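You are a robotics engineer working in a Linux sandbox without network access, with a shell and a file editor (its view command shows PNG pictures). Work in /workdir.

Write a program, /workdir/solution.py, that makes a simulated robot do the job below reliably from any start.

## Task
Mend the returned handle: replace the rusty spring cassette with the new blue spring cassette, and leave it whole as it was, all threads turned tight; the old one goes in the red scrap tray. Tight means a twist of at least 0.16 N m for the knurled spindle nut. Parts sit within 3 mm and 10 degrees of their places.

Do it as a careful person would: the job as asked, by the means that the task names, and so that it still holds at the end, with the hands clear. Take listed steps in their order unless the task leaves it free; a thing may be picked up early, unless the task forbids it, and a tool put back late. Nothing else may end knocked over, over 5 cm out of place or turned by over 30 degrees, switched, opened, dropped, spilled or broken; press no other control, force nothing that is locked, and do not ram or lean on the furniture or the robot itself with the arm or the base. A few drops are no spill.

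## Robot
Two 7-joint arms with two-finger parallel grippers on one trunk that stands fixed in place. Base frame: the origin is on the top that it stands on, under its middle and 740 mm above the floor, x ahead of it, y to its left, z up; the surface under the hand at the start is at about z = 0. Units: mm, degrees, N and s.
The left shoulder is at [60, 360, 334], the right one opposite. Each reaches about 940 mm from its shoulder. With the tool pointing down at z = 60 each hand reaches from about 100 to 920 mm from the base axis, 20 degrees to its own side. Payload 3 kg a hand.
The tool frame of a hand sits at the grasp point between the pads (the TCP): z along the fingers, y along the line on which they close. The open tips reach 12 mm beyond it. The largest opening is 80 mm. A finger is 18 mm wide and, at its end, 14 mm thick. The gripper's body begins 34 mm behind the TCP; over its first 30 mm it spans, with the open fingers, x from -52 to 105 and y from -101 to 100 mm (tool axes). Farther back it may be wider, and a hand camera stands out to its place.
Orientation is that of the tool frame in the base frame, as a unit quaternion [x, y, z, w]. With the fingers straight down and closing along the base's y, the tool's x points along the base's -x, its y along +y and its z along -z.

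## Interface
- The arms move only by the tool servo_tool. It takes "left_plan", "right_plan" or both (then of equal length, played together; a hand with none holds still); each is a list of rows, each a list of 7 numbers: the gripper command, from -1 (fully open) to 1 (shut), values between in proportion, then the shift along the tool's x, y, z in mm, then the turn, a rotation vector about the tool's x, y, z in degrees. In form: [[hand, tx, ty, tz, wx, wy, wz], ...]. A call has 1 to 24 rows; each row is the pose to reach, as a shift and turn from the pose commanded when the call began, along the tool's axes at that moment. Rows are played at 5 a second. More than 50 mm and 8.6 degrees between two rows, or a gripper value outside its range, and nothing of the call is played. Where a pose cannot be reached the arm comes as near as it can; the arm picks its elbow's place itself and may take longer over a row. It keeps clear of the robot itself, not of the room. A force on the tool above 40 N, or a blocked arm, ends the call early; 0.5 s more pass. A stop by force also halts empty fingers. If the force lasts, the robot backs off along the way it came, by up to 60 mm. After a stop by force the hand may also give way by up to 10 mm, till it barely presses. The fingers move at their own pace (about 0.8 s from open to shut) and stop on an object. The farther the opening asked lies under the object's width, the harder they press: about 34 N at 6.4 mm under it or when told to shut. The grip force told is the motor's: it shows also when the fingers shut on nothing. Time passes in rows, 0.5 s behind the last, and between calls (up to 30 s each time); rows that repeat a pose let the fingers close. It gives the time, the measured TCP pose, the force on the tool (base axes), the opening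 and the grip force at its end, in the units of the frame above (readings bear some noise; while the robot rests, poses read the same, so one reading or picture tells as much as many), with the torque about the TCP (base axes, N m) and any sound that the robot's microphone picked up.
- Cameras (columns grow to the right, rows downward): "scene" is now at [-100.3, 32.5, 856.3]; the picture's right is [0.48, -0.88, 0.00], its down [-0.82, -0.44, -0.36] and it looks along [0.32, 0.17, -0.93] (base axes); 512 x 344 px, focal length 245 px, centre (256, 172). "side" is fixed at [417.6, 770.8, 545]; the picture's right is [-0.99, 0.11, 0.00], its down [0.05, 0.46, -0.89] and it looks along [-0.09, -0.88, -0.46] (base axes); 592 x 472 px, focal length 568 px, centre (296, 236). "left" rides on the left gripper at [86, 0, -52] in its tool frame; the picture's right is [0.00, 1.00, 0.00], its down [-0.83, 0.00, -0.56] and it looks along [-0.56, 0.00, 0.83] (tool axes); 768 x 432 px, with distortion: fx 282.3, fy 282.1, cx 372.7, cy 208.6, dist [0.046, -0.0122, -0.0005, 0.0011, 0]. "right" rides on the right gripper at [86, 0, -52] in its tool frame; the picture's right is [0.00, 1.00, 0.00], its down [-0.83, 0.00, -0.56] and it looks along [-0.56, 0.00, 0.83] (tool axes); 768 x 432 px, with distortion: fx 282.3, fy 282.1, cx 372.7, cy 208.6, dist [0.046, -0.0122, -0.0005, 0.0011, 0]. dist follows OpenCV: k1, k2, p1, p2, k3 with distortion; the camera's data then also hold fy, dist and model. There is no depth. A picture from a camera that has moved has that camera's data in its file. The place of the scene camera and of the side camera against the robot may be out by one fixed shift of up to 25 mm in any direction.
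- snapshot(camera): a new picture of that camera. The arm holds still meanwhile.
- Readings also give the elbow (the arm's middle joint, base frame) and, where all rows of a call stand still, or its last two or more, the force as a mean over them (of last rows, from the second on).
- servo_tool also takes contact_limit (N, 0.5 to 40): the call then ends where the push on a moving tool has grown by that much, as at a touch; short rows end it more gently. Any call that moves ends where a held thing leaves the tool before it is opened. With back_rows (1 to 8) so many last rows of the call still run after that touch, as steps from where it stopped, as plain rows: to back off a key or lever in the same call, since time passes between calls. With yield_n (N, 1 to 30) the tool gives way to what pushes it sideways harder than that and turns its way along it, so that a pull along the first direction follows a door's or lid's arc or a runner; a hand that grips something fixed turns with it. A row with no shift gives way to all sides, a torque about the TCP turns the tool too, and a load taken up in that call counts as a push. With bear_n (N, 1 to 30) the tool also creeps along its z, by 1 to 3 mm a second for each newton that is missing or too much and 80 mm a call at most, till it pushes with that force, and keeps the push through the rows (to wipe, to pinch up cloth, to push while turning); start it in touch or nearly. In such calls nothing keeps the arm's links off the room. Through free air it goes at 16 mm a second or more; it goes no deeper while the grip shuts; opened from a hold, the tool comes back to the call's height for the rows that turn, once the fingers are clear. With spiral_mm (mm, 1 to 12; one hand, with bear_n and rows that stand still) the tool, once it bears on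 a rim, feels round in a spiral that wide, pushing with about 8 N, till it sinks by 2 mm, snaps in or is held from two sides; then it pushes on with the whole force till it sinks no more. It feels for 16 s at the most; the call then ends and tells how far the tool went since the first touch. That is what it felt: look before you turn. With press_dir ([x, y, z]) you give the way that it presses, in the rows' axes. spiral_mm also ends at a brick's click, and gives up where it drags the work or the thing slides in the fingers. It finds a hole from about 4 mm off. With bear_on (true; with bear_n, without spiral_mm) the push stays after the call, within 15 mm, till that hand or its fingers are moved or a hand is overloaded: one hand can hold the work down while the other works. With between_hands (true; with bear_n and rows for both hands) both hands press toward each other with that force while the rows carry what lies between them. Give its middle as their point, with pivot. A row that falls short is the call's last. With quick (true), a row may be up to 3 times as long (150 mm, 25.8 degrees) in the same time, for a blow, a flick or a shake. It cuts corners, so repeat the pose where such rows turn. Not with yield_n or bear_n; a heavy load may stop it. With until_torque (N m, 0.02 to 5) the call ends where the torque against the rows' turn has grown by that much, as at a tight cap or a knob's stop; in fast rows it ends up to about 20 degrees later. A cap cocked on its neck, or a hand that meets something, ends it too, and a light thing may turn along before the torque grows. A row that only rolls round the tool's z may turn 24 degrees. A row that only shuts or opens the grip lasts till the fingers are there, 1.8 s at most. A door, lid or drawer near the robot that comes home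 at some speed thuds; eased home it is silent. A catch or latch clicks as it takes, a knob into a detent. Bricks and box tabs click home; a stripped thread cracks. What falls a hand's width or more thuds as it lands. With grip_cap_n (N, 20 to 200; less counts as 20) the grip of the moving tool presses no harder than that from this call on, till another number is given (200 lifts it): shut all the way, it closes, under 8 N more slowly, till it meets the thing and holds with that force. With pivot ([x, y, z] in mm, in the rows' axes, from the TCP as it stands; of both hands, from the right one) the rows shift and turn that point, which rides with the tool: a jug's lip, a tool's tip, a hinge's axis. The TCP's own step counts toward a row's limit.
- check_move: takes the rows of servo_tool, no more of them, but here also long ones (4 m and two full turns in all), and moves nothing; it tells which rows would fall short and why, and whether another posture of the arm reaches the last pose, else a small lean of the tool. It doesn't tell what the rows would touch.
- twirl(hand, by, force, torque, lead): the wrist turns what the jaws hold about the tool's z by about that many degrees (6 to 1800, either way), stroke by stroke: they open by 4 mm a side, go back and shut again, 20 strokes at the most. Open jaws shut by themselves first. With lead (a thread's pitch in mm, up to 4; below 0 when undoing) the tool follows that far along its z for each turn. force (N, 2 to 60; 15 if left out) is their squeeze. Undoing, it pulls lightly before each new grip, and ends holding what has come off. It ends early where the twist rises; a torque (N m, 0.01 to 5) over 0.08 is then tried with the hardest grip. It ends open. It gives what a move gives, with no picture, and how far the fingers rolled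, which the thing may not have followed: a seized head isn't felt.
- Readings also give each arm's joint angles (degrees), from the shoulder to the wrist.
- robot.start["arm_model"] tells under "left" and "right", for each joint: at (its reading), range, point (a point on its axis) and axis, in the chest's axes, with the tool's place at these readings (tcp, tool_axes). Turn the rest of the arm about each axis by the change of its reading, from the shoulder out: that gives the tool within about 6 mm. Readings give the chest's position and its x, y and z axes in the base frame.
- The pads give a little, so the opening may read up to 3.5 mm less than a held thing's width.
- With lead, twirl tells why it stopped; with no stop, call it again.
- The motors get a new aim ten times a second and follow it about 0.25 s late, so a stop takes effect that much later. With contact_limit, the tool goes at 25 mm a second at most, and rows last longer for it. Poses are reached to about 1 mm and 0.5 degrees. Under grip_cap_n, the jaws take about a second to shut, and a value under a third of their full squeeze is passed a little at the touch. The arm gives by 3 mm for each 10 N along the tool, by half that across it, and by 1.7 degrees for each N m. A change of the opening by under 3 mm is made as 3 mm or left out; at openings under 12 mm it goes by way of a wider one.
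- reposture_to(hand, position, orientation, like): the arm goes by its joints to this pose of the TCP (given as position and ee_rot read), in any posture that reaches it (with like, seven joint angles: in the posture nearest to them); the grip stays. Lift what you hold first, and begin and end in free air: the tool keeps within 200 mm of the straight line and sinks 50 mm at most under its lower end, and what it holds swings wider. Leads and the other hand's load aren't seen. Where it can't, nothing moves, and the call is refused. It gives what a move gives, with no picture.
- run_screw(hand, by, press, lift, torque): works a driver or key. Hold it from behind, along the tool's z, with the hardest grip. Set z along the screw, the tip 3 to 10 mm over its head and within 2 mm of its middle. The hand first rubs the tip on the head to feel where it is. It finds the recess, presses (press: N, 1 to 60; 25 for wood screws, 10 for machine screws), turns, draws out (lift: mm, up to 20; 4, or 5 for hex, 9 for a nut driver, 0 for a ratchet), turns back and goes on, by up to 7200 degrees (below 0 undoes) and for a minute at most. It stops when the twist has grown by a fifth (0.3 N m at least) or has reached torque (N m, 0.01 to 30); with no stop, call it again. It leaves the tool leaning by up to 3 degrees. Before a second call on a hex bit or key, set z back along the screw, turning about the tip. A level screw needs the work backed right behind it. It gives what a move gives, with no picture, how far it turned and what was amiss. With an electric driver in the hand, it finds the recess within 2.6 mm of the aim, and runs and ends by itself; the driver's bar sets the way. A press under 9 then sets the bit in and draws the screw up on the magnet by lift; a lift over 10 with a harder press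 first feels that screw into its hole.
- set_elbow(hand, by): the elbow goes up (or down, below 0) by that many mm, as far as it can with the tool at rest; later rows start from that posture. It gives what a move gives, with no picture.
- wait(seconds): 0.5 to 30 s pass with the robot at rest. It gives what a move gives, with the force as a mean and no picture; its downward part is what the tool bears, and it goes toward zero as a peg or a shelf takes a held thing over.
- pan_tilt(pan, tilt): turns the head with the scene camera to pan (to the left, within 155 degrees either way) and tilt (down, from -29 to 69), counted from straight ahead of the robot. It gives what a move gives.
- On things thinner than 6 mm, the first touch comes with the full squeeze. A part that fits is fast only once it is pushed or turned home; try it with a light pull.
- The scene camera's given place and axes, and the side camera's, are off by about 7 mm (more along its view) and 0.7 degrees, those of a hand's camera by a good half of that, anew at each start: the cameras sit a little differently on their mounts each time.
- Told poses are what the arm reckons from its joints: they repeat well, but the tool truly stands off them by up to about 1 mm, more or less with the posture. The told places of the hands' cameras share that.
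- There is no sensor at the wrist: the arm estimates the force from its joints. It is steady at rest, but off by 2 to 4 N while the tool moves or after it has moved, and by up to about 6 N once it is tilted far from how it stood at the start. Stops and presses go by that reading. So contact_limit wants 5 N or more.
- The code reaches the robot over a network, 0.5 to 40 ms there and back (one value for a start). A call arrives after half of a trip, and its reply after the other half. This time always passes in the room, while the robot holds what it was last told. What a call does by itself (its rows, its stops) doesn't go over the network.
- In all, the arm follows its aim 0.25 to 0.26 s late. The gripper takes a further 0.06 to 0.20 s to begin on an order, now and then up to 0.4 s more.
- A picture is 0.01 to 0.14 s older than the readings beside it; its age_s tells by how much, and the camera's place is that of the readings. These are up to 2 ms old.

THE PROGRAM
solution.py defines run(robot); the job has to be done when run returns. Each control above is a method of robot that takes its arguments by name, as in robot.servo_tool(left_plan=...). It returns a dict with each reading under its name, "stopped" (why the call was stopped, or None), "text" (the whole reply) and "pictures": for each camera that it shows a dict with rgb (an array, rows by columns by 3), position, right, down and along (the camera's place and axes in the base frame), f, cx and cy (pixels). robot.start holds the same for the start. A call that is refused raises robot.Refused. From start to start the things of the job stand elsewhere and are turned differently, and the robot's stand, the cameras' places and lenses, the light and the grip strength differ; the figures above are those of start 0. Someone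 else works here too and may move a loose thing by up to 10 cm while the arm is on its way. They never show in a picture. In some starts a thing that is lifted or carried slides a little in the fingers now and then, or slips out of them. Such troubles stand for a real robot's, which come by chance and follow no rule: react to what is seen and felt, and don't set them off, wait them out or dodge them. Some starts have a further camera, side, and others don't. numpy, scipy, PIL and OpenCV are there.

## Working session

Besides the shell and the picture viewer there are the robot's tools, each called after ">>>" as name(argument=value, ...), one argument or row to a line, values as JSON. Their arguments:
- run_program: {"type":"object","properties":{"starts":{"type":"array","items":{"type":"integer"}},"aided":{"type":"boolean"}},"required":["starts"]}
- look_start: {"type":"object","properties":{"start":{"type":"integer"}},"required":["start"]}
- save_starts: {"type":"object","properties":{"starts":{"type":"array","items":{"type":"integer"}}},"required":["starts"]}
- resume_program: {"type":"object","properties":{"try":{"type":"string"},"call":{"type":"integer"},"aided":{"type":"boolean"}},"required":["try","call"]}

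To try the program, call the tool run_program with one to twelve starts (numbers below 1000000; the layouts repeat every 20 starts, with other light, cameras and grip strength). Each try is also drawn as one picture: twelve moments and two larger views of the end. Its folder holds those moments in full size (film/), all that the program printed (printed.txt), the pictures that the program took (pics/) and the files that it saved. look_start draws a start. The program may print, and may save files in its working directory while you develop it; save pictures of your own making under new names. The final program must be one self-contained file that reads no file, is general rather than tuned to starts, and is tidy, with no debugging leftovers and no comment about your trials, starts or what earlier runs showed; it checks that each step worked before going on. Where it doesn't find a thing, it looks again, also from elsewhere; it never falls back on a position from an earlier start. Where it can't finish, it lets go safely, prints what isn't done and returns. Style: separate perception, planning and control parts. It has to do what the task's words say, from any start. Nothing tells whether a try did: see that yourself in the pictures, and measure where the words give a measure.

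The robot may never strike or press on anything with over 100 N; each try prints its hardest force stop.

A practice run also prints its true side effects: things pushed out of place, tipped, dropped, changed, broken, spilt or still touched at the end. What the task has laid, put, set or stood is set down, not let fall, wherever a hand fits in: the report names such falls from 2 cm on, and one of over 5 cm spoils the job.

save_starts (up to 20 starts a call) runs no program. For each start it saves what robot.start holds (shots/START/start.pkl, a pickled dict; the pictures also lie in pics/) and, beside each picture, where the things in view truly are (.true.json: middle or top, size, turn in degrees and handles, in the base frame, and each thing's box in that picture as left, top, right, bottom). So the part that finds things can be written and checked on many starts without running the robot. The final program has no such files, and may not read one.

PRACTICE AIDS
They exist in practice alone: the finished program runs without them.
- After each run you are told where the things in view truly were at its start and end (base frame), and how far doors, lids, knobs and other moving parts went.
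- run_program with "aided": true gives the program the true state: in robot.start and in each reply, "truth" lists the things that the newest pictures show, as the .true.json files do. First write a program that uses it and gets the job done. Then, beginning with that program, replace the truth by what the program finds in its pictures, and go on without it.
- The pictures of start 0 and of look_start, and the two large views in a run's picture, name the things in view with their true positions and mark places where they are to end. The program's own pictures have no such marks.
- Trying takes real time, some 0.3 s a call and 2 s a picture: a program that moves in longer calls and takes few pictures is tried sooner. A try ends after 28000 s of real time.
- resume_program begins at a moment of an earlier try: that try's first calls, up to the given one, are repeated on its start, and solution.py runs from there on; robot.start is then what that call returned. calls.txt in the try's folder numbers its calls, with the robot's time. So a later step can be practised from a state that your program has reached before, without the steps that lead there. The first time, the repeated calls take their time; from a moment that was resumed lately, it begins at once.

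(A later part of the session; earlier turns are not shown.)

```bash
cd /workdir; cat src/b_perception.py
```

```text
# ======================================================================================
# Perception
# ======================================================================================

class View:
    """One picture of a hand camera: colour channels, and where points of the room lie in it."""

    def __init__(self, picture, mount_error):
        rgb = picture["rgb"].astype(np.float32)
        middle = rgb[: rgb.shape[0] * 2 // 3].reshape(-1, 3)[::5]
        plain = middle[middle.sum(1) > np.percentile(middle.sum(1), 45)]
        cast = np.median(plain / (plain.mean(1, keepdims=True) + 1), axis=0)
        rgb = cv2.GaussianBlur(rgb / (cast * np.median(plain.mean(1)) + 1), (0, 0), 0.6)
        r, g, b = np.moveaxis(rgb, 2, 0)
        self.rgb = rgb
        grey = (r + g + b) / 3
        self.channels = np.stack([np.sqrt(grey), b - r, (r + g) / 2 - b, 1.5 * (r - g), (g - b) / (grey + 0.1)], axis=-1)
        axes = np.array([picture["right"], picture["down"], picture["along"]], float).T
        self.told = np.eye(4)
        self.told[:3, :3] = Rotation.from_matrix(axes).as_matrix()
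        self.told[:3, 3] = picture["position"]
        self.lens = picture["f"], picture.get("fy", picture["f"]), picture["cx"], picture["cy"]
        self.distortion = np.array(picture.get("dist", np.zeros(5)), float)
        self.correct(mount_error)

    def correct(self, mount_error):
        self.pose = self.told @ shift(*mount_error[:3]) @ turn(*mount_error[3:])
        self.place = self.pose[:3, 3]
        self.aim = self.place - self.pose[:3, 2] * self.place[2] / min(self.pose[2, 2], -0.3)

    def project(self, points):
        local = (points - self.place) @ self.pose[:3, :3]
        depth = np.maximum(local[..., 2], 1.0)
        x, y = np.clip(local[..., 0] / depth, -1.6, 1.6), np.clip(local[..., 1] / depth, -1.2, 1.2)
        k1, k2, p1, p2, k3 = self.distortion
        r2 = x * x + y * y
        stretch = 1 + r2 * (k1 + r2 * (k2 + r2 * k3))
        fx, fy, cx, cy = self.lens
        return np.stack([cx + fx * (x * stretch + 2 * p1 * x * y + p2 * (r2 + 2 * x * x)),
                         cy + fy * (y * stretch + 2 * p2 * x * y + p1 * (r2 + 2 * y * y))], axis=-1)

    def inside(self, pixels):
        rows, columns = self.channels.shape[:2]
        u, v = pixels[..., 0], pixels[..., 1]
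        return (u >= 1) & (u < columns - 2) & (v >= 1) & (v < rows - 2)

    def sample(self, pixels, channel):
        """Interpolated values of the given channels; outside the picture those of its border."""
        rows, columns = self.channels.shape[:2]
        u, v = np.clip(pixels[..., 0], 0, columns - 1.001), np.clip(pixels[..., 1], 0, rows - 1.001)
        i, j = v.astype(int), u.astype(int)
        a, b, c = v - i, u - j, self.channels
        return ((c[i, j, channel] * (1 - b) + c[i, j + 1, channel] * b) * (1 - a)
                + (c[i + 1, j, channel] * (1 - b) + c[i + 1, j + 1, channel] * b) * a)

    def pixel_size(self, points):
        return np.linalg.norm(points - self.place, axis=-1) / self.lens[0]

    def seen_edges(self, outline, pose, offsets=0.0):
        """Places and normals of an outline's edges; a wall that faces the camera ends at its foot."""
        normals = outline[:, 3:5] @ pose[:3, :2].T
        points = carry(pose, outline[:, :3]) + offsets
        facing = ((self.place - points) * normals).sum(-1) > 0
        return points - (facing * outline[:, 5])[..., None] * pose[:3, 2], normals


def contrast(view, outline, points, normals, width, plain=0.15):
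    """How well (up to 1) the picture shows each of the outline's edges, for sets of their places and normals.

    A step as large as plain counts nearly in full. One that may go either way must stand out from the grain inside.
    """
    channel, sign = outline[:, 6].astype(int), outline[:, 7]
    across = normals * np.maximum(width, view.pixel_size(points))[..., None]
    outside = view.project(points + across)
    inner = view.sample(view.project(points - across), channel)
    step = inner - view.sample(outside, channel)
    grain = 0 if sign.all() else inner - view.sample(view.project(points - 2.2 * across), channel)
    return np.tanh(np.where(sign == 0, np.abs(step) - np.abs(grain), step * sign) / plain) * view.inside(outside)


def batches(rows):
    return np.array_split(rows, len(rows) // 1500 + 1)


def contrast_scores(view, outline, pose, offsets, width=1.2):
    """How well the outline fits the picture with its pose moved by each of the offsets."""
    return np.concatenate([contrast(view, outline, *view.seen_edges(outline, pose, batch[:, None]), width).mean(1)
                           for batch in batches(offsets)])


def best_turn(view, outline, pose, yaws, offsets, width=1.2):
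    """The best of the pose's variants, turned by the yaws and moved by the offsets, with its score."""
    table = np.array([contrast_scores(view, outline, pose @ turn(0, 0, yaw), offsets, width) for yaw in yaws])
    i, j = np.unravel_index(table.argmax(), table.shape)
    return shift(*offsets[j]) @ pose @ turn(0, 0, yaws[i]), table[i, j]


def find_edges(view, outline, pose, reach):
    """For each edge point: the pixel of the strongest fitting edge across it, its normal, its strength."""
    points, normals = view.seen_edges(outline, pose)
    pixels = view.project(points)
    along = view.project(points + 0.5 * np.cross(pose[:3, 2], normals)) - pixels
    across = np.c_[-along[:, 1], along[:, 0]] / (np.linalg.norm(along, axis=1, keepdims=True) + 1e-9)
    across *= np.sign(((view.project(points + 0.5 * normals) - pixels) * across).sum(1))[:, None]
    steps = np.arange(-reach - 3, reach + 3.01, 0.25)
    profile = view.sample(pixels[:, None] + steps[:, None] * across[:, None], outline[:, 6:7].astype(int))
    fall = -gaussian_filter1d(profile, 2.5, axis=1, order=1, mode="nearest") * 12
    fall = np.where(outline[:, 7:8] == 0, np.abs(fall), fall * outline[:, 7:8])
    peak = (fall > np.roll(fall, 1, 1)) & (fall >= np.roll(fall, -1, 1)) & (np.abs(steps) <= reach)
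    best = np.argmax(fall * peak * (1 - 0.4 * (steps / reach) ** 2), axis=1).clip(1, len(steps) - 2)
    before, strength, after = (fall[np.arange(len(best)), best + k] for k in (-1, 0, 1))
    place = steps[best] + 0.125 * (before - after) / np.minimum(before - 2 * strength + after, -1e-9)
    found = peak[np.arange(len(best)), best] & view.inside(pixels)
    return pixels + np.where(found, place, 0)[:, None] * across, across, np.where(found, strength, 0)


def fit_edges(views, outline, pose_of, spread, reaches=(3, 2, 1.5), faint=0.04):
    """Fit parameters, each expected within its spread of zero, so that the outline lies on the edges.

    Returns the parameters and the share of the outline that then lies on an edge.
    """
    spread = np.array(spread, float)
    values = np.zeros(len(spread))

    def misses(values):
        pose = pose_of(values)
        return np.concatenate([((view.project(view.seen_edges(outline, pose)[0]) - pixels) * across).sum(1)
                               for view, (pixels, across, _) in zip(views, edges)])

    for reach in reaches:
        pose = pose_of(values)
        edges = [find_edges(view, outline, pose, reach) for view in views]
        strength = np.concatenate([edge[2] for edge in edges])
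        weight = np.clip(strength / (3 * faint), 0, 1) * (strength > faint)
        scale = reach / 4

        def residuals(values):
            miss = misses(values)
            return np.r_[weight * np.sign(miss) * np.sqrt(np.log1p((miss / scale) ** 2)), values / spread]

        values = least_squares(residuals, values, x_scale=spread, max_nfev=25).x
    return values, float(np.mean((np.abs(misses(values)) < 1.0) & (strength > faint)))


def fit_level(views, outline, pose, **options):
    """Refine the place and yaw of a thing whose height is known."""
    def pose_of(v):
        return shift(v[0], v[1], 0) @ pose @ turn(0, 0, v[2])

    values, share = fit_edges(views, outline, pose_of, (5, 5, 10), **options)
    return pose_of(values), share


def peaks(offsets, scores, count, spacing):
    """The best few offsets that lie apart from one another."""
    scores, chosen = scores.copy(), []
    while len(chosen) < count and np.isfinite(scores.max()):
        chosen.append(offsets[scores.argmax()])
        scores[np.linalg.norm(offsets - chosen[-1], axis=1) < spacing] = -np.inf
    return chosen


def find_part(view, part, near, span, allowed=None):
    """The part's pose, standing at the height of the pose near and within span of it, and the fit's share."""
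    step = float(np.clip(view.pixel_size(near[:3, 3]) * 1.5, 1.2, 2.2))
    offsets = grid(span, span, step)
    offsets = offsets[view.inside(view.project(near[:3, 3] + offsets + [0, 0, part.height]))]
    if allowed is not None and len(offsets):
        offsets = offsets[allowed(near[:3, 3] + offsets)]
    if not len(offsets):
        return near, 0.0
    scores = contrast_scores(view, part.rings[::2], near, offsets)
    yaws = np.arange(0, 360, 6.0) if part.keyed else [0.0]
    tries = [best_turn(view, part.outline, shift(*offset) @ near, yaws, grid(step, step, step / 2))
             for offset in peaks(offsets, scores, 3, part.radius / 2)]
    pose, share = fit_level([view], part.outline, max(tries, key=lambda found: found[1])[0])
    return (pose if part.keyed else frame(pose[:3, 3], heading(near))), share


def find_on_spindle(view, part, handle):
    """The part's pose on the spindle, at its seat or caught higher up, and the fit's share."""
    def at(height):
        yaws = np.arange(0, 360, 5.0) if part.keyed else [0.0]
        pose, _ = best_turn(view, part.outline, raised(handle, height), yaws, grid(1, 1, 1))
        values, share = fit_edges([view], part.outline, lambda v: shift(*v[:3]) @ pose @ turn(0, 0, v[3]),
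                                  (0.4, 0.4, 0.4, 10))
        return frame(raised(handle, height)[:3, 3], heading(pose) + values[3] * part.keyed), share

    return max(map(at, part.rests), key=lambda found: found[1] + 0.1 * (found[0][2, 3] == part.seat))


def likely(view, part, points):
    """Which of the points are in the picture and have the part's colour there; for the grey nut, also some detail."""
    pixels, scale = view.project(points), 1 / view.pixel_size(view.aim)
    seen = view.inside(pixels)
    u, v = (pixels * seen[:, None]).round().astype(int).T
    smooth = cv2.GaussianBlur(view.rgb, (0, 0), 4 * scale)
    if part is NUT:
        seen &= cv2.GaussianBlur(np.abs(view.rgb - smooth).mean(-1), (0, 0), 6 * scale)[v, u] > 0.028
    r, g, b = smooth[v, u].T
    hue, saturation = np.degrees(np.arctan2(g - b, r - g)), np.hypot(g - b, r - g) / ((r + g + b) / 3 + 0.1)
    least_hue, most_hue, least, most = part.tint
    return seen & (least_hue <= hue) & (hue <= most_hue) & (least <= saturation) & (saturation <= most)


def unchanged(pairs, points):
    """Which of the points have nothing new round them, by pairs of earlier and later pictures from the same places."""
    patches, seen, changed = points[:, None] + grid(8, 8, 4), np.zeros(len(points)), np.zeros(len(points))
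    for before, after in pairs:
        old, new = (view.sample(view.project(patches), LIGHT) for view in (before, after))
        inside = after.inside(after.project(points))
        seen += inside
        changed += inside & ((new - old).std(1) > 0.025 + 0.25 * old.std(1))
    return (seen >= 3) & (changed < 2)


def nut_scores(view, middles, turned, squareness, contour):
    """The nut mirrors what is round it and has a faint contour, so its dark bore and its knurl count as well."""
    ribs = [ring(NUT.radius, z, LIGHT, 0, 17, skip=120)[:, :3] * [-1, 1, 1] for z in (-1.5, 1.5)]
    spots = np.vstack([*ribs, ring(6.3, 6, LIGHT, 0, 8)[:, :3], [0, 0, 5.5]])
    pixels = view.project(middles + spots @ turned)
    light = view.sample(pixels, LIGHT)
    grey = np.abs(view.sample(pixels, BLUE)) < 0.25 * (light ** 2 + 0.1)
    lower, upper, face, centre = np.split(light, [17, 34, 42], axis=1)
    along = np.abs(upper - lower)
    knurl = np.tanh((np.abs(np.diff(lower + upper)) - along[:, 1:] - along[:, :-1]) / 0.08).mean(1)
    darker = np.tanh((face - centre) / 0.15)
    bore = (darker.mean(1) + darker.min(1)) / 2
    scores = np.average([contour, knurl, bore], axis=0, weights=[
        np.full(len(bore), 1.5), 1.5 * (1 - squareness ** 2), np.clip(3 * squareness - 0.3, 0, 1)])
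    greyness = np.where(squareness > 0.75, grey[:, 34:42].mean(1), grey[:, :34].mean(1))
    return scores * (1 + greyness) / 2 * view.inside(pixels).all(1)


def lie_scores(view, part, lies, width):
    """How well the part fits the picture for each way to lie: a row of its middle and the direction of its axis.

    Half of the score is that of the worst of the four sides, so that a bar or a corner won't pass for the part.
    """
    edges, on_face = np.vstack(part.body), np.repeat([False, True], [len(some) for some in part.body])
    middles, axes = lies[:, None, :3], lies[:, None, 3:]
    rays = unit(view.place - middles)
    squareness = (rays * axes).sum(-1, keepdims=True)
    z = np.where(squareness < 0, -axes, axes)
    y = unit(np.cross(z, rays))
    turned = np.concatenate([np.cross(y, z), y, z], axis=1)
    points, normals = middles + (edges[:, :3] - [0, 0, part.height / 2]) @ turned, edges[:, 3:5] @ turned[:, :2]
    points -= ((((view.place - points) * normals).sum(-1) > 0) * edges[:, 5])[..., None] * z
    outward = unit((np.abs(squareness) + 0.05) * normals - (normals * rays).sum(-1, keepdims=True) * z)
    values = contrast(view, edges, points, outward, width, plain=0.05)
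    if part is NUT:
        return nut_scores(view, middles, turned, np.abs(squareness[:, 0, 0]), values[:, ~on_face].mean(1))
    weights = np.where(on_face, np.minimum(1, 2 * np.abs(squareness[..., 0])), 1)
    ways = outward @ np.concatenate([y, -y, np.cross(y, rays), np.cross(rays, y)], axis=1).swapaxes(1, 2)
    sides = np.maximum(ways, 0) ** 4 * ~on_face[:, None]
    return ((values * weights).sum(1) / weights.sum(1) + ((values[..., None] * sides).sum(1) / sides.sum(1)).min(1)) / 2


def mean_lie_scores(views, part, lies, width):
    return np.concatenate([np.mean([lie_scores(view, part, batch, width) for view in views], axis=0)
                           for batch in batches(lies)])


def refine_lie(views, part, lies, floor):
    """Vary the best of the ways to lie ever more finely. Returns the pose that fits best, and its score.

    No lie sinks into the floor, and one that rests on it, flat or on the rim, is preferred to one that leans.
    """
    chance = np.random.default_rng(0)
    spread = np.array([0.4, 0.4, 0.4 if len(views) > 1 else 0.1, 0.05, 0.05, 0.05])
    for width in (3.0, 2.5, 2.0, 1.6, 1.3, 1.0, 0.8, 0.8):
        resting = lies.copy()
        resting[:, 3:] *= np.where(np.abs(lies[:, 5:]) > 0.7, [0, 0, 1], [1, 1, 0])
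        resting[:, 2] = 0
        kept = []
        for family in (resting, lies):
            family[:, 3:] = unit(family[:, 3:])
            family[:, 2] = np.maximum(family[:, 2], floor(family[:, :3]) + part.middle_height(family[:, 5]))
            scores = mean_lie_scores(views, part, family, width)
            kept.append((family[np.argsort(-scores)[:20]], scores.max()))
        best = np.vstack([family for family, _ in kept])
        lies = np.vstack([best, np.repeat(best, 15, axis=0) + chance.normal(size=(15 * len(best), 6)) * width * spread])
    (lie, *_), score = kept[int(kept[1][1] > kept[0][1] + 0.08)]
    axis = lie[3:] * (-1 if lie[5] < 0 else 1)
    slope = np.degrees(np.arctan2(np.hypot(*axis[:2]), axis[2]))
    return frame(lie[:3], bearing(axis)) @ turn(0, slope, 0) @ shift(0, 0, -part.height / 2), score


def find_fallen(views, part, places, floor):
    """How the part may lie, flat, leaning or on its side, at any of the places: a few poses with their scores."""
    places = places[np.mean([likely(view, part, places + [0, 0, part.middle_height(0.9)]) for view in views], 0) >= 0.5]
    if not len(places):
        return []
    axes = [(turn(0, 0, yaw) @ turn(0, slope, 0))[:3, 2]
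            for slope, yaws in ((0, [0]), (45, range(0, 360, 45)), (90, range(0, 180, 15))) for yaw in yaws]
    lies = np.vstack([np.c_[places + [0, 0, part.middle_height(axis[2])], np.tile(axis, (len(places), 1))]
                      for axis in axes])
    scores, levels = mean_lie_scores(views, part, lies, 2.5), floor(lies[:, :3])
    middles = [middle for level in set(levels) for middle in peaks(lies[levels == level, :3], scores[levels == level], 3, 15)]
    found = [refine_lie(views, part, lies[np.linalg.norm(lies[:, :3] - middle, axis=1) < 10], floor) for middle in middles]
    return sorted(found, key=lambda pose_and_score: -pose_and_score[1])


def upside_down(view, part, pose):
    """Whether a part that lies flat shows its underside. It takes a close and slanted view to tell."""
    if part.telltale is None:
        return False
    radius, channel, sign, underneath = part.telltale
    near_arc = ring(radius, part.height, channel, sign, 15, skip=135)
    strength = find_edges(view, near_arc, frame(pose[:3, 3], bearing(pose[:3, 3] - view.place)), 2.5)[2]
    return (np.median(strength) > 0.15) == underneath


def colour_blobs(view, channel, least, height, area_range):
    """Level patches of a colour at a height, of about the given area, as poses with y along their length."""
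    colour = view.channels[..., channel] / (view.rgb.mean(-1) + 0.15)
    mask = cv2.morphologyEx((colour > least).astype(np.uint8), cv2.MORPH_CLOSE, np.ones((3, 3), np.uint8))
    fx, fy, cx, cy = view.lens
    matrix = np.array([[fx, 0, cx], [0, fy, cy], [0, 0, 1.0]])
    found = []
    for contour in cv2.findContours(mask, cv2.RETR_EXTERNAL, cv2.CHAIN_APPROX_SIMPLE)[0]:
        flat = cv2.undistortPoints(contour.astype(np.float64), matrix, view.distortion)[:, 0]
        rays = np.c_[flat, np.ones(len(flat))] @ view.pose[:3, :3].T
        if len(rays) < 4 or rays[:, 2].max() > -0.2:
            continue
        points = view.place + rays * ((height - view.place[2]) / rays[:, 2:])
        (x, y), (width, length), angle = cv2.minAreaRect(points[:, :2].astype(np.float32))
        if area_range[0] < width * length < area_range[1]:
            found.append(frame((x, y, 0), wrap(2 * (angle + (90 if width > length else 0))) / 2))
    return found


def find_handle(view):
    """The handle in its holder, found by its yellow label; None if it isn't seen."""
    tries = [best_turn(view, HOLDER, label @ turn(0, 0, way + yaw) @ shift(0, -60, 0), [0.0], grid(4, 4, 2), 3.0)
             for label in colour_blobs(view, YELLOW, 0.45, PLATE_TOP, (550, 1400))
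             for way in (0, 180) for yaw in np.arange(-8, 9, 2.0)]
    if not tries:
        return None
    pose, score = max(tries, key=lambda found: found[1])
    return fit_level([view], HOLDER, pose)[0] if score > 0.5 else None


def find_tray(view, last=None):
    """The red tray, where it was last or elsewhere; None if it isn't seen."""
    guesses = colour_blobs(view, RED, 0.6, 20, (13000, 26000)) + ([] if last is None else [last])
    tries = [fit_level([view], TRAY, tray, reaches=(10, 5, 2.5)) for tray in guesses]
    pose, share = max(tries, key=lambda found: found[1], default=(None, 0))
    return pose if share > 0.4 else None


def find_leaflet(views, handle):
    """The leaflet that stands behind the handle, found by its print; None if it isn't seen."""
    patches = [(np.c_[np.zeros(14), np.tile(np.linspace(left, right, 7), 2), np.repeat([bottom + 2, top - 2], 7)],
                np.full(14, shade)) for left, right, bottom, top, shade in LEAFLET_PRINT]
    spots = carry(LEAFLET_SLOPE, np.vstack([patch[0] for patch in patches]))
    shades = np.concatenate([patch[1] for patch in patches])

    def scores(pose, offsets):
        total = 0.0
        for view in views:
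            pixels = view.project(carry(pose, spots) + offsets[:, None])
            seen = view.inside(pixels)
            light = np.minimum(view.sample(pixels, LIGHT), 1.1)
            count = seen.sum(1, keepdims=True) + 1e-6
            light = (light - (light * seen).sum(1, keepdims=True) / count) * seen
            total = total + (light * shades).sum(1) / np.sqrt(((light ** 2).sum(1) + 0.3) * len(shades))
        return total / len(views)

    pose, score = handle @ shift(200, 0, 0), 0.0
    for offsets, yaws in ((grid(144, 240, 12), np.arange(-32, 33, 4)), (grid(12, 12, 3), np.arange(-4, 5))):
        table = np.array([scores(pose @ turn(0, 0, yaw), offsets) for yaw in yaws])
        i, j = np.unravel_index(table.argmax(), table.shape)
        pose, score = shift(*offsets[j]) @ pose @ turn(0, 0, yaws[i]), table[i, j]
    return pose if score > 0.35 else None


def calibrate(views, handle):
    """From close views of the handle from several sides: the camera's mount error and the handle's pose."""
    label = np.array([[0, 60, PLATE_TOP]])
    seen = [view.project(carry(best_turn(view, PLATE, handle, [0.0], grid(14, 14, 1))[0], label)) for view in views]
    spread = np.array([4, 4, 4, 0.4, 0.4, 0.4, 10, 10, 2])

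    def pose_of(values):
        for view in views:
            view.correct(values[:6])
        return shift(*values[6:8], 0) @ handle @ turn(0, 0, values[8])

    def label_misses(values):
        middle = carry(pose_of(values), label)
        return np.r_[np.ravel([view.project(middle) - pixel for view, pixel in zip(views, seen)]) / 2, values / spread]

    rough = least_squares(label_misses, np.zeros(9)).x
    values, share = fit_edges(views, PLATE, lambda values: pose_of(rough + values), spread, reaches=(6, 3, 2, 1.5))
    return (rough + values)[:6], pose_of(rough + values), share
```

```bash
cd /workdir; cat src/c_planning.py
```

```text
# ======================================================================================
# Planning
# ======================================================================================

HOVER = 75.0                                    # the hand looks at its work from this far back
DRAWN_IN = np.array([0.0, -30, 0, 140, 0, 70, 0])
CLOSEST = 3.0                                   # least gap between the arm and the room
ELBOW_ROOM = 24.0                               # the robot keeps its arms this much farther apart
RELAY = 4.0                                     # what it costs to set a part down and take it anew
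SWEEP = 4.0                                     # what it costs to take a part from aside
WIDEST = 80.0
MEETING = (400.0, 0.0, 420.0)                   # where one hand passes a part to the other
OTHER = {"left": "right", "right": "left"}
FINGER_BALLS, FOREARM_BALLS = 16, 13
LEANS = (0, 10, -10, 20, -20, 30, 40)
EVERY_WAY = np.arange(0, 360, 15)
CAMERA_PLACE, CAMERA_AXIS = np.array([86.0, 0, -52]), np.array([-0.56, 0, 0.83])
STRAIGHT_DOWN = 34                              # the lean at which the camera looks straight down


def part_balls(part):
    """Balls (x, y, z, radius) that cover a part, in its frame."""
    size = min(part.height / 2, 7.0)
    angles = np.radians(np.arange(0, 360, 30))
    rim = (part.radius - size + 2) * np.c_[np.cos(angles), np.sin(angles)]
    return np.array([(x, y, z, size) for x, y in [*rim, (0, 0), (part.reach - size, 0)] for z in (size, part.height - size)])


def hand_balls(opening):
    """Balls (x, y, z, radius) that cover the hand, in the tool frame; those of the fingers come first."""
    half = opening / 2
    fingers = [(x, s * (half + y), z, r) for s in (-1, 1) for x in (-3, 3)
               for y, z, r in ((7, 5, 7), (8, -6, 8), (14, -18, 10), (20, -28, 11))]
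    body = [(x, y, z, 16) for x in (-15, 15) for y in np.linspace(-86, 86, 8) for z in (-50, -78, -106)]
    block = [(-45, y, z, 9) for y in (-9, 9) for z in (-41, -62)]
    camera = [(86, 0, -52, 21), (66, 0, -74, 11), (46, 0, -90, 11)]
    wrist = [(0, 0, z, 48) for z in (-135, -175, -215)]
    return np.array(fingers + body + block + camera + wrist, float)


class Chain:
    """The kinematics of one arm. Its methods take stacks of postures, in degrees."""

    def __init__(self, model, chest):
        self.zero = np.array(model["at"], float)
        self.low, self.high = np.array(model["range"], float).T
        self.points = carry(chest, np.array(model["point"], float))
        self.axes = np.array(model["axis"], float) @ chest[:3, :3].T
        self.axes /= np.linalg.norm(self.axes, axis=1, keepdims=True)
        self.tool = chest @ shift(*model["tcp"])
        self.tool[:3, :3] = chest[:3, :3] @ Rotation.from_matrix(np.transpose(model["tool_axes"])).as_matrix()
        self.shoulder = self.points[1]

    def forward(self, joints):
        """The tool's poses, and a point on and the direction of each joint's axis."""
        joints = np.atleast_2d(joints)
        link, points, axes = np.tile(np.eye(4), (len(joints), 1, 1)), [], []
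        for point, axis, angles in zip(self.points, self.axes, (joints - self.zero).T):
            points.append(link[:, :3, :3] @ point + link[:, :3, 3])
            axes.append(link[:, :3, :3] @ axis)
            step = np.tile(np.eye(4), (len(joints), 1, 1))
            step[:, :3, :3] = Rotation.from_rotvec(np.outer(angles, axis), degrees=True).as_matrix()
            step[:, :3, 3] = point - step[:, :3, :3] @ point
            link = link @ step
        return link @ self.tool, np.stack(points, 1), np.stack(axes, 1)

    def usual_postures(self, tools, swivel=0.0):
        """Rough postures with the elbow up, from which to solve for the tool poses."""
        x, y = (tools[:, :2, 3] - 200 * tools[:, :2, 2] - self.shoulder[:2]).T
        facing = np.degrees(np.arctan2(y, x)) * self.axes[0, 2]
        joints = np.tile([0.0, 10, swivel, 130, 0, 40, 0], (len(tools), 1))
        joints[:, 0] = facing - swivel
        error = np.swapaxes(self.forward(joints)[0], 1, 2)[:, :3, :3] @ tools[:, :3, :3]
        roll = np.degrees(np.arctan2(error[:, 1, 0] - error[:, 0, 1], error[:, 0, 0] + error[:, 1, 1]))
        joints[:, 6] = roll * np.sign(self.axes[6] @ self.tool[:3, 2])
        return joints

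    def solve(self, tools, joints):
        """Postures for the tool poses, near the given ones, and how far they keep from the joints' ends."""
        joints, middle = np.array(joints, float), (self.low[6] + self.high[6]) / 2
        for _ in range(25):
            poses, points, axes = self.forward(joints)
            twist = Rotation.from_matrix(tools[:, :3, :3] @ np.swapaxes(poses[:, :3, :3], 1, 2)).as_rotvec()
            error = np.c_[(tools - poses)[:, :3, 3] / 300, twist]
            if np.abs(error).max() < 1e-4:
                break
            rates = np.concatenate([np.cross(axes, poses[:, None, :3, 3] - points) / 300, axes], axis=2)
            change = (rates @ np.linalg.solve(np.swapaxes(rates, 1, 2) @ rates + 1e-3 * np.eye(6),
                                              error[..., None]))[..., 0]
            joints += np.degrees(change * np.minimum(1, 0.4 / (np.abs(change).max(1, keepdims=True) + 1e-9)))
            joints[:, :6] = joints[:, :6].clip(self.low[:6], self.high[:6])
        joints[:, 6] = middle + wrap(joints[:, 6] - middle)
        slack = np.minimum(joints - self.low, self.high - joints).min(1)
        return joints, np.where(np.abs(error).max(1) < 2e-3, slack, -1.0)

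    def roll_to_middle(self, joints):
        """The turn about the tool's z that brings the last joint to the middle of its range."""
        return ((self.low[6] + self.high[6]) / 2 - joints[6]) * np.sign(self.axes[6] @ self.tool[:3, 2])

    def drawn_in(self, joints):
        """The posture with the hand high and near the shoulder, facing the same way."""
        return np.r_[joints[0] + joints[2], DRAWN_IN[1:6], joints[6]].clip(self.low + 5, self.high - 5)

    def parked(self, spot):
        """The posture with the hand out to the side, and the slim side of the shoulder toward a spot close by."""
        way = spot[:2] - self.shoulder[:2]
        facing = np.clip(bearing(way) * self.axes[0, 2], -40, 100) if np.linalg.norm(way) < 280 else 40
        return np.array([facing, -10, -50 - facing, 115, 0, 65, 0])

    def balls(self, joints):
        """The tool's poses, and the centres and radii of balls that cover the forearm and the upper arm."""
        poses, points, axes = self.forward(joints)
        shoulder, elbow, wrist = points[:, 1], points[:, 3], points[:, 5]
        forearm = axes[:, 4] * np.sign(((wrist - elbow) * axes[:, 4]).sum(1, keepdims=True))
        balls = [(wrist - back * forearm, radius) for back, radius in ((0, 55), (240, 60), (310, 60))]
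        balls += [(wrist - back * forearm + s * out * axes[:, 5], radius) for s in (-1, 1)
                  for back, out, radius in ((0, 78, 52), (60, 85, 42), (120, 70, 42), (180, 30, 55))]
        balls += [(elbow + s * 55 * axes[:, 3], 60) for s in (-1, 1)]
        balls += [(shoulder + share * (points[:, 2] - shoulder), 62) for share in (0.35, 0.7)]
        balls += [(shoulder + s * 72 * axes[:, 1], 60) for s in (-1, 1)]
        return poses, np.stack([centre for centre, _ in balls], 1), np.array([radius for _, radius in balls], float)

    def forearm(self, joints):
        """The centres and radii of the balls that cover the forearm."""
        _, centres, radii = self.balls(joints)
        return centres[:, :FOREARM_BALLS], radii[:FOREARM_BALLS]


def box(pose, x0, x1, y0, y1, z0, z1):
    middle = shift((x0 + x1) / 2, (y0 + y1) / 2, (z0 + z1) / 2)
    return inverse(pose @ middle), np.array([x1 - x0, y1 - y0, z1 - z0]) / 2, 0.0


def drum(pose, radius, z0, z1):
    return inverse(pose @ shift(0, 0, (z0 + z1) / 2)), np.array([radius, (z1 - z0) / 2]), 0.0


def ball(centre, radius):
    return shift(*-centre), np.zeros(3), radius


def top(solid):
    into, half, rounding = solid
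    return inverse(into)[2, 3] + half[-1] + rounding


def gaps(solids, centres, radii):
    """For each set of balls (n, k, 3): its least distance from the solids."""
    least = np.full(len(centres), np.inf)
    for into, half, rounding in solids:
        local = np.abs(centres @ into[:3, :3].T + into[:3, 3])
        if len(half) == 2:
            local = np.stack([np.hypot(local[..., 0], local[..., 1]), local[..., 2]], axis=-1)
        beyond = local - half
        distance = np.linalg.norm(np.maximum(beyond, 0), axis=-1) + np.minimum(beyond.max(-1), 0)
        least = np.minimum(least, (distance - rounding - radii).min(-1))
    return least


class Room:
    """What is known of the bench: the fixed things, and where the loose parts lie."""

    def __init__(self, chains):
        self.chains = chains
        self.handle = self.tray = self.leaflet = None
        self.parts = {}
        self.fallen = set()             # parts that lie askew or on other things
        self.upside_down = set()        # these have the poses that they seem to have
        self.make_way(np.zeros(3))

    def make_way(self, spot):
        """Choose for each arm how it waits while the other works at the spot."""
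        self.parking = {side: chain.parked(spot) for side, chain in self.chains.items()}

    def clamps(self):
        return [] if self.handle is None else [box(self.handle, -50, 50, y - 14, y + 14, 0, 94) for y in (-100, 100)]

    def trunk(self):
        """The robot's mast and the feet of its arms."""
        here = np.eye(4)
        solids = [drum(here, 48, 0, 85), box(here, -170, 78, -28, 28, 84, 108),
                  box(shift(-15, 0, 100) @ turn(0, -10, 0), -18, 18, -16, 16, 0, 800)]
        for chain in self.chains.values():
            foot = shift(*chain.shoulder[:2], 0)
            solids += [box(foot, -155, 0, -95, 95, 0, 100), drum(foot, 103, 0, 141), drum(foot, 64, 141, 390)]
        return solids

    def furniture(self):
        if self.handle is None:
            return [box(np.eye(4), 130, 1000, -700, 700, 0, 275)]
        solids = self.clamps() + [box(self.handle, *size) for size in (
            (-56, 56, -151, 151, 0, 8), (-36, 36, -124, 124, 0, PLATE_TOP - 1), (-80, 0, -13, 13, 0, 40),
            (-4, 4, -4, 4, 0, 110))]
        solids += [box(self.handle, 225, 800, -900, 900, 0, 140), box(self.handle, 385, 800, -900, 900, 0, 900)]
        if self.leaflet is None:
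            solids.append(box(self.handle @ shift(70, 0, 0) @ LEAFLET_SLOPE, 0, 300, -330, 330, 0, 310))
        else:
            solids += [box(self.leaflet @ LEAFLET_SLOPE, -6, 10, -215, 215, 0, 312),
                       box(self.leaflet, 40, 200, -215, 215, 0, 70)]
        if self.tray is not None:
            solids += [box(self.tray, *size, 0, 27) for size in (
                (-57, -50, -77, 77), (50, 57, -77, 77), (-57, 57, -77, -70), (-57, 57, 70, 77))]
        return solids

    def loose(self, without):
        return [drum(pose, part.reach, 0, part.height) for part, pose in self.parts.items() if part not in without]

    def parked_arm(self, working):
        chain = self.chains[OTHER[working]]
        _, centres, radii = chain.balls(self.parking[OTHER[working]])
        return ([ball(centre, radius + ELBOW_ROOM) for centre, radius in zip(centres[0], radii)]
                + [drum(shift(*chain.shoulder[:2], 0), 60 + ELBOW_ROOM, 140, 390)])

    def stacked(self):
        return [part for part, pose in self.parts.items() if self.handle is not None and apart(pose, self.handle) < 6]

    def over_handle(self, pose):
        return self.handle is not None and bool((np.abs((inverse(self.handle) @ pose)[:2, 3]) < (60, 130)).all())

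    def set_handle(self, handle):
        """Take a better pose for the handle, and with it for the parts on its spindle."""
        self.parts.update({part: handle @ inverse(self.handle) @ self.parts[part] for part in self.stacked()})
        self.handle = handle

    def floor(self, places):
        """The height of the bench, the tray, the holder or the handle's plate at each of the places (n, 3)."""
        heights = np.zeros(len(places))
        for pose, half, height in ((self.tray, (50, 70), TRAY_FLOOR), (self.handle, (55, 150), HOLDER_FOOT),
                                   (self.handle, (33, 120), PLATE_TOP)):
            heights[(np.abs(carry(inverse(pose), places)[:, :2]) < half).all(1)] = height
        return heights

    def floor_for(self, part):
        """The same with the other parts on it. The cup is hollow and goes over them."""
        def floor(places):
            heights = self.floor(places)
            for other, pose in self.parts.items() if part is not CUP else ():
                on_it = np.linalg.norm(places[:, :2] - pose[:2, 3], axis=1) < other.radius
                heights = np.maximum(heights, on_it * (pose[2, 3] + other.height))
            return heights

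        return floor

    def resting_places(self, part, spot, span):
        """The places round the spot where a fallen part may rest, and those on top of the stud."""
        step = min(part.radius / 4, 5)
        places = grid(span, span, step) + spot
        places[:, 2] = self.floor_for(part)(places)
        on_stud = grid(16, 16, step) + raised(self.handle, STUD_TOP)[:3, 3]
        return np.vstack([places[(places[:, 2] > 0) | self.open_bench(places, 2)],
                          on_stud[np.abs(on_stud - spot)[:, :2].max(1) <= span]])

    def open_bench(self, places, gap, without=()):
        """Which of the places (n, 3) have that much free bench round them."""
        solids = self.trunk() + self.furniture() + self.loose(without) + [box(self.tray, -57, 57, -77, 77, 0, 27)]
        return gaps(solids, places[:, None] * [1, 1, 0] + [0, 0, 6], gap) > 0


@dataclass
class Goal:
    """The poses in which a part may end, and what each costs."""
    places: np.ndarray
    costs: np.ndarray
    kind: str = "bench"

    @classmethod
    def among(cls, kind, spots, costs, yaws):
        places = np.array([spot @ turn(0, 0, yaw) for spot in spots for yaw in yaws])
        return cls(places, np.repeat(np.array(costs, float), len(yaws)), kind)


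@dataclass
class Leg:
    """One carry of a part: by which arm, with which grip (the tool's pose in the part's frame), and where to.

    In a tight place the wide open jaws come down aside of the part and sweep it to their middle.
    """
    side: str
    grip: np.ndarray
    aside: float
    opening: float
    goal: Goal
    cost: float

    def tool(self, pose):
        return pose @ self.grip @ shift(0, self.aside, 0)


class Planner:
    """Chooses arm, grip, places and ways that keep clear of the room."""

    def __init__(self, room):
        self.room = room
        self.shunned = {side: [] for side in room.chains}       # postures in which an arm was blocked

    def shun(self, side, posture):
        self.shunned[side].append(posture)

    def clearance(self, side, joints, opening, solids, load=None):
< truncated lines 301-311 >
..., body), hovers = np.split(hand_balls(opening), [FINGER_BALLS]), tools @ shift(0, 0, -back)
        gap = np.min([gaps(solids, carry(tools @ shift(0, 0, -back * share), body[:, :3]), body[:, 3])
                      for share in (0, 0.33, 0.67, 1)], axis=0)
        gap = np.minimum(gap, (carry(tools, body[:, :3])[..., 2] - body[:, 3]).min(1))
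        finger_balls = carry(tools, fingers[:, :3])
        tips = (finger_balls[..., 2] - fingers[:, 3]).min()
        gap = np.minimum(gap, gaps([solid for solid in solids if top(solid) > tips - 1], finger_balls, fingers[:, 3]))
        costs, postures = np.full(len(tools), np.inf), np.zeros((len(tools), 7))
        free = np.flatnonzero(gap > CLOSEST)
        for swivel in (0, -45, 45) if len(free) else ():
            low, low_slack = chain.solve(tools[free], chain.usual_postures(tools[free], swivel))
            high, high_slack = chain.solve(hovers[free], low)
            slack = np.where(np.abs(high - low).max(1) < 40, np.minimum(low_slack, high_slack), -1)
            least = np.minimum.reduce([gap[free]] + [gaps(solids, *chain.forearm(joints)) for joints in (low, high)])
            cost = (np.maximum(0, 18 - slack) / 5) ** 2 + (np.maximum(0, 16 - least) / 5) ** 2 + abs(swivel) / 60
            cost += 5 * sum(np.abs(high - posture).max(1) < 20 for posture in self.shunned[side])
            cost[(slack < 8) | (least < CLOSEST)] = np.inf
            better = cost < costs[free]
            costs[free[better]], postures[free[better]] = cost[better], high[better]
        return costs, postures

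    def sights(self, side, spot, distance, lean, start, taken=()):
        """Postures from which the camera looks at the spot from that far off.

        The handiest come first, and those with the camera near one of the places already taken last.
        """
        back = shift(*-(CAMERA_PLACE + distance * CAMERA_AXIS))
        yaws = EVERY_WAY if distance < 300 else np.array([0, -15, 15, -30, 30])
        tools = np.array([tool_pose(spot, yaw, lean) @ back for yaw in yaws])
        costs, postures = self.stances(side, tools, WIDEST, back=0)
        if distance < 300:
            lines = carry(tools, CAMERA_PLACE + np.outer(np.arange(0, distance - 20, 10), CAMERA_AXIS))
            costs += np.clip(10 - gaps(self.room.trunk() + self.room.furniture(), lines, 0), 0, 20) / 6
        costs += np.abs(postures - start).max(1) / 200 if distance < 300 else np.abs(yaws) / 10
        cameras = carry(tools, CAMERA_PLACE[None])[:, 0]
        sameness = sum(np.maximum(0, 3 - np.linalg.norm(cameras - place, axis=1) / 50) for place in taken)
        return [postures[i] for i in np.argsort(costs + sameness) if costs[i] < 6]

    def onlooker(self, spot, side):
        """The arm that gets a close look at the spot from more sides; the given one unless it is much worse."""
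        ways = {name: len(self.sights(name, spot, 200, 5, DRAWN_IN)) for name in OTHER}
        return side if ways[side] >= min(5, ways[OTHER[side]]) else OTHER[side]

    def calibration_postures(self, side, start):
        """Postures for close views of the handle from as many sides as the arm can."""
        spot = (self.room.handle @ shift(0, 30, PLATE_TOP))[:3, 3]
        slanted = sorted(self.sights(side, spot, 185, 0, start), key=lambda joints: joints[6])
        chosen = [slanted[i] for i in sorted(set(np.linspace(0, len(slanted) - 1, 4).astype(int))) if slanted]
        if chosen and abs(chosen[0][6] - start[6]) > abs(chosen[-1][6] - start[6]):
            chosen.reverse()
        return self.sights(side, spot, 200, STRAIGHT_DOWN - 4, start)[:1] + chosen

    def spindle(self, part):
        yaws = [part.lug_way] if part.keyed else EVERY_WAY
        return Goal.among("spindle", [raised(self.room.handle, part.seat)], [0], yaws)

    def plate(self, part):
        """The nut's or the cam's waiting place on the handle's plate."""
        spot = self.room.handle @ shift(0, {NUT: 54, CAM: -58}[part], PLATE_TOP)
        return Goal.among("plate", [spot], [0], [part.lug_way] if part.keyed else EVERY_WAY)

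    def tray(self, part):
        offsets = grid(14, 28, 14)
        spots = [self.room.tray @ shift(x, y, TRAY_FLOOR) for x, y, _ in offsets]
        return Goal.among("tray", spots, np.linalg.norm(offsets, axis=1) / 20, EVERY_WAY[::2])

    def bench(self, part):
        """Free places on the bench, the roomy ones near the handle first."""
        room = self.room
        spots = grid(160, 400, 40) + [260, 0, 0]
        spots = spots[room.open_bench(spots, part.reach + 20, [part])]
        cramped = sum(~room.open_bench(spots, gap, [part]) for gap in (60, 75, 90))
        crowded = sum(np.linalg.norm(spots - pose[:3, 3], axis=1) < 170
                      for other, pose in room.parts.items() if other is not part and pose[2, 3] < 2)
        detour = sum(np.linalg.norm(spots - pose[:3, 3], axis=1) for pose in (room.handle, room.parts.get(part, room.handle)))
        costs = detour / 300 + 0.5 * cramped + 2 * crowded
        return Goal.among("bench", [shift(*spot) for spot in spots], costs, EVERY_WAY[::2])

    def rest(self, part, grip):
        """Places on the bench where the part, however it is held, comes down as nearly flat as the hand allows."""
        pose = min((tool_pose((0, 0, 0), 0, lean) @ inverse(grip) for lean in range(-20, 41, 5)), key=tilt)
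        pose = raised(shift(*-part.middle(pose)) @ pose, part.middle_height(pose[2, 2]))
        bench = self.bench(part)
        return Goal(bench.places @ pose, bench.costs + (tilt(pose) / 25) ** 2, "rest")

    @staticmethod
    def grips(part, lean=0, lug_free=False, yaws=EVERY_WAY):
        """Tool poses in the part's frame, with their costs. In the handle the fingers must keep off the lug."""
        off_square = np.abs(wrap(2 * yaws)) / 2 * part.keyed
        usable = (off_square <= 30) | lug_free
        tips = part.rise + 9 * np.sin(np.radians(abs(lean)))
        grips = [tool_pose((0, 0, tips + 3), yaw, lean) @ shift(0, 0, -9) for yaw in yaws[usable]]
        return np.array(grips), abs(lean) / 10 + 0.4 * np.minimum(off_square[usable] / 30, 2) ** 2

    def best_place(self, side, part, grip, goal, start=None):
        """Where in the goal the arm best puts the part with that grip: cost, the part's pose, posture above it."""
        best = np.inf, None, None
        order = np.argsort(goal.costs)
        for batch in np.array_split(order, len(order) // 200 + 1):
            if goal.costs[batch[0]] >= best[0]:
                break
            costs, postures = self.stances(side, goal.places[batch] @ grip, part.opening, part)
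            costs += goal.costs[batch] + (0 if start is None else np.abs(postures - start).max(1) / 200)
            if costs.min() < best[0]:
                best = costs.min(), goal.places[batch[costs.argmin()]], postures[costs.argmin()]
        return best

    def direct_leg(self, side, part, goal):
        """The best way in which the arm takes the part from where it lies to the goal; None if it can't."""
        stacked = part in self.room.stacked()
        leans = (0,) if goal.kind == "spindle" or (stacked and part is not OLD) else LEANS
        lug_free = not (goal.kind == "spindle" or stacked)
        best, least = None, np.inf
        for way, lean in itertools.product((0, -1, 1) if lug_free else (0,), leans):
            if SWEEP * abs(way) + abs(lean) / 10 + goal.costs.min() >= least:
                continue
            grips, costs = self.grips(part, lean, lug_free, np.arange(0, 360, 5) if way else EVERY_WAY)
            opening = WIDEST if way else part.opening
            toward_lug = -way * grips[:, 0, 1]
            asides = way * (opening / 2 - 3.5 - np.maximum(part.radius, (part.reach + 1) * toward_lug))
            tools = self.room.parts[part] @ grips @ np.array([shift(0, aside, 0) for aside in asides])
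            costs = costs + SWEEP * abs(way) + self.stances(side, tools, opening, part)[0]
            for i in np.argsort(costs)[:len(costs) if len(goal.places) == 1 else 1]:
                if costs[i] + goal.costs.min() < least:
                    cost = costs[i] + self.best_place(side, part, grips[i], goal)[0]
                    if cost < least:
                        best, least = Leg(side, grips[i], asides[i], opening, goal, cost), cost
        return best

    def righting_leg(self, side, part):
        """The best way in which the arm lays down a part that leans or stands on its rim; None if it can't.

        The jaws go across its width, so that the hand can tip it; where they don't fit in, across its faces.
        """
        pose, options = self.room.parts[part], []
        height = part.middle_height(pose[2, 2])
        for yaw, lean in itertools.product((0, 90, 180, 270), range(-30, 61, 10)):
            by_faces = yaw % 180 > 0
            depth = 6 * np.cos(np.radians(lean)) + 9 * np.sin(np.radians(abs(lean)))
            if depth < height - 1 and not (by_faces and tilt(pose) < 75):
                middle = part.middle(pose) + [0, 0, by_faces * part.radius / 2]
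                tool = tool_pose(middle, bearing(pose[:3, 2]) + yaw, lean) @ shift(0, 0, -6)
                opening = min(WIDEST, (part.height if by_faces else 2 * part.reach) + 18)
                options.append((self.stances(side, tool[None], opening, part)[0][0], inverse(pose) @ tool, opening))
        best, least = None, np.inf
        for cost, grip, opening in sorted(options, key=lambda option: option[0]):
            goal = self.rest(part, grip)
            if cost + goal.costs.min() < least - 0.5:
                cost += self.best_place(side, part, grip, goal)[0]
                if cost < least:
                    best, least = Leg(side, grip, 0.0, opening, goal, cost), cost
        return best

    def handover(self, sides, part, goal):
        """The places on the bench from which one of the arms can take the part on to the goal."""
        grips, grip_costs = self.grips(part)
        bench, onward = self.bench(part), np.inf
        for side in sides:
            costs = grip_costs + [self.best_place(side, part, grip, goal)[0] for grip in grips]
            if np.isfinite(costs.min()):
                there = self.stances(side, bench.places @ grips[costs.argmin()], part.opening, part)[0]
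                onward = np.minimum(onward, there + costs.min())
        costs = bench.costs + 2 * onward
        return Goal(bench.places[np.isfinite(costs)], costs[np.isfinite(costs)])

    def next_leg(self, part, goal, fitter):
        """The next carry toward the goal. Only the arm called fitter works on the spindle."""
        def cheapest(legs):
            return min(filter(None, legs), key=lambda leg: leg.cost + 3 * (leg.side != fitter), default=None)

        def best(sides, goal):
            return cheapest(self.direct_leg(side, part, goal) for side in sides if len(goal.places))

        room = self.room
        takers = [fitter] if part in room.stacked() else list(room.chains)
        bringers = [fitter] if goal.kind == "spindle" else list(room.chains)
        if tilt(room.parts[part]) > 1:
            return cheapest(self.righting_leg(side, part) for side in takers)
        if part in room.upside_down or part in room.fallen and goal.kind == "spindle":
            return best(takers, self.bench(part))
        direct = best([side for side in takers if side in bringers], goal)
        if direct and direct.cost < RELAY + 2:
            return direct
        relay = best(takers, self.handover(bringers, part, goal))
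        return direct if direct and (relay is None or direct.cost < relay.cost + RELAY) else relay

    def meeting(self, giver, part, grip):
        """How the giver passes an upside down part to the other hand, in the air and with the jaws crossed.

        Returns the new grip, and for each arm its tool pose and the posture from which it goes there.
        """
        toward_giver = np.sign(self.room.chains[giver].shoulder[1])
        places = np.array([shift(*MEETING) @ turn(-90 * toward_giver, 0, 0) @ turn(0, 0, roll) for roll in EVERY_WAY])
        places = np.vstack([places, places])
        yaws = heading(part.flip @ grip) + np.repeat([-90, 90], len(EVERY_WAY))
        grips = self.grips(part, 0, True, yaws)[0]
        tools = {giver: places @ grip, OTHER[giver]: places @ part.flip @ grips}
        stances = {side: self.stances(side, tools[side], WIDEST) for side in tools}
        best = np.argmin(sum(costs for costs, _ in stances.values()))
        return grips[best], {side: (tools[side][best], stances[side][1][best]) for side in tools}

    def fitter(self):
        """The arm that stands better to the whole length of the handle."""
        tools = np.vstack([self.room.handle @ shift(0, y, 120) @ self.grips(NUT)[0] for y in (-90, 0, 90)])
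        return min(self.room.chains, key=lambda side: np.minimum(self.stances(side, tools, 50)[0], 5).mean())

    def route(self, side, start, goal, opening, load=None):
        """Postures that lead from one to the other, clear of the room; None if there are none.

        If no way keeps well clear of the robot too, that is left to the robot, which guards itself.
        """
        room, ends = self.room, np.array([start, goal])
        things = room.furniture() + room.loose([])
        for solids in (things + room.trunk() + room.parked_arm(side), things):
            wanted = min(20.0, self.clearance(side, ends, opening, solids, load).min() - 2)
            best, widest = None, min(CLOSEST, wanted)
            for way in self.detours(room.chains[side], ends):
                stops = [start] + way + [goal]
                path = [np.linspace(a, b, int(np.abs(b - a).max() / 3) + 2) for a, b in zip(stops, stops[1:])]
                gap = self.clearance(side, np.vstack(path), opening, solids, load).min()
                if gap >= wanted:
                    return stops[1:]
                if gap > widest:
                    best, widest = stops[1:], gap
            if best is not None:
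                return best
        return None

    @staticmethod
    def detours(chain, ends):
        """Lists of postures to pass between the two ends, the plain ones first."""
        tools, lifts = chain.forward(ends)[0], []
        for height, outward in itertools.product((150, 200, 260, 330, 400), (0, 90)):
            lifted = tools.copy()
            lifted[:, 2, 3] = np.maximum(tools[:, 2, 3], height)
            lifted[:, 0, 3] += outward * (tools[:, 0, 3] < 200)
            joints, slack = chain.solve(lifted, ends.clip(chain.low + 12, chain.high - 12))
            useful = (slack > 2) & (np.abs(lifted - tools).max((1, 2)) > 10) & (np.abs(joints - ends).max(1) < 70)
            lifts.append([[joints[i]] * int(useful[i]) for i in (0, 1)])
        drawn_in = [chain.drawn_in(joints) for joints in ends]
        for middle in ([], drawn_in[:1], drawn_in[1:], drawn_in):
            for leaving, arriving in [([], [])] + lifts:
                yield leaving + middle + arriving
```

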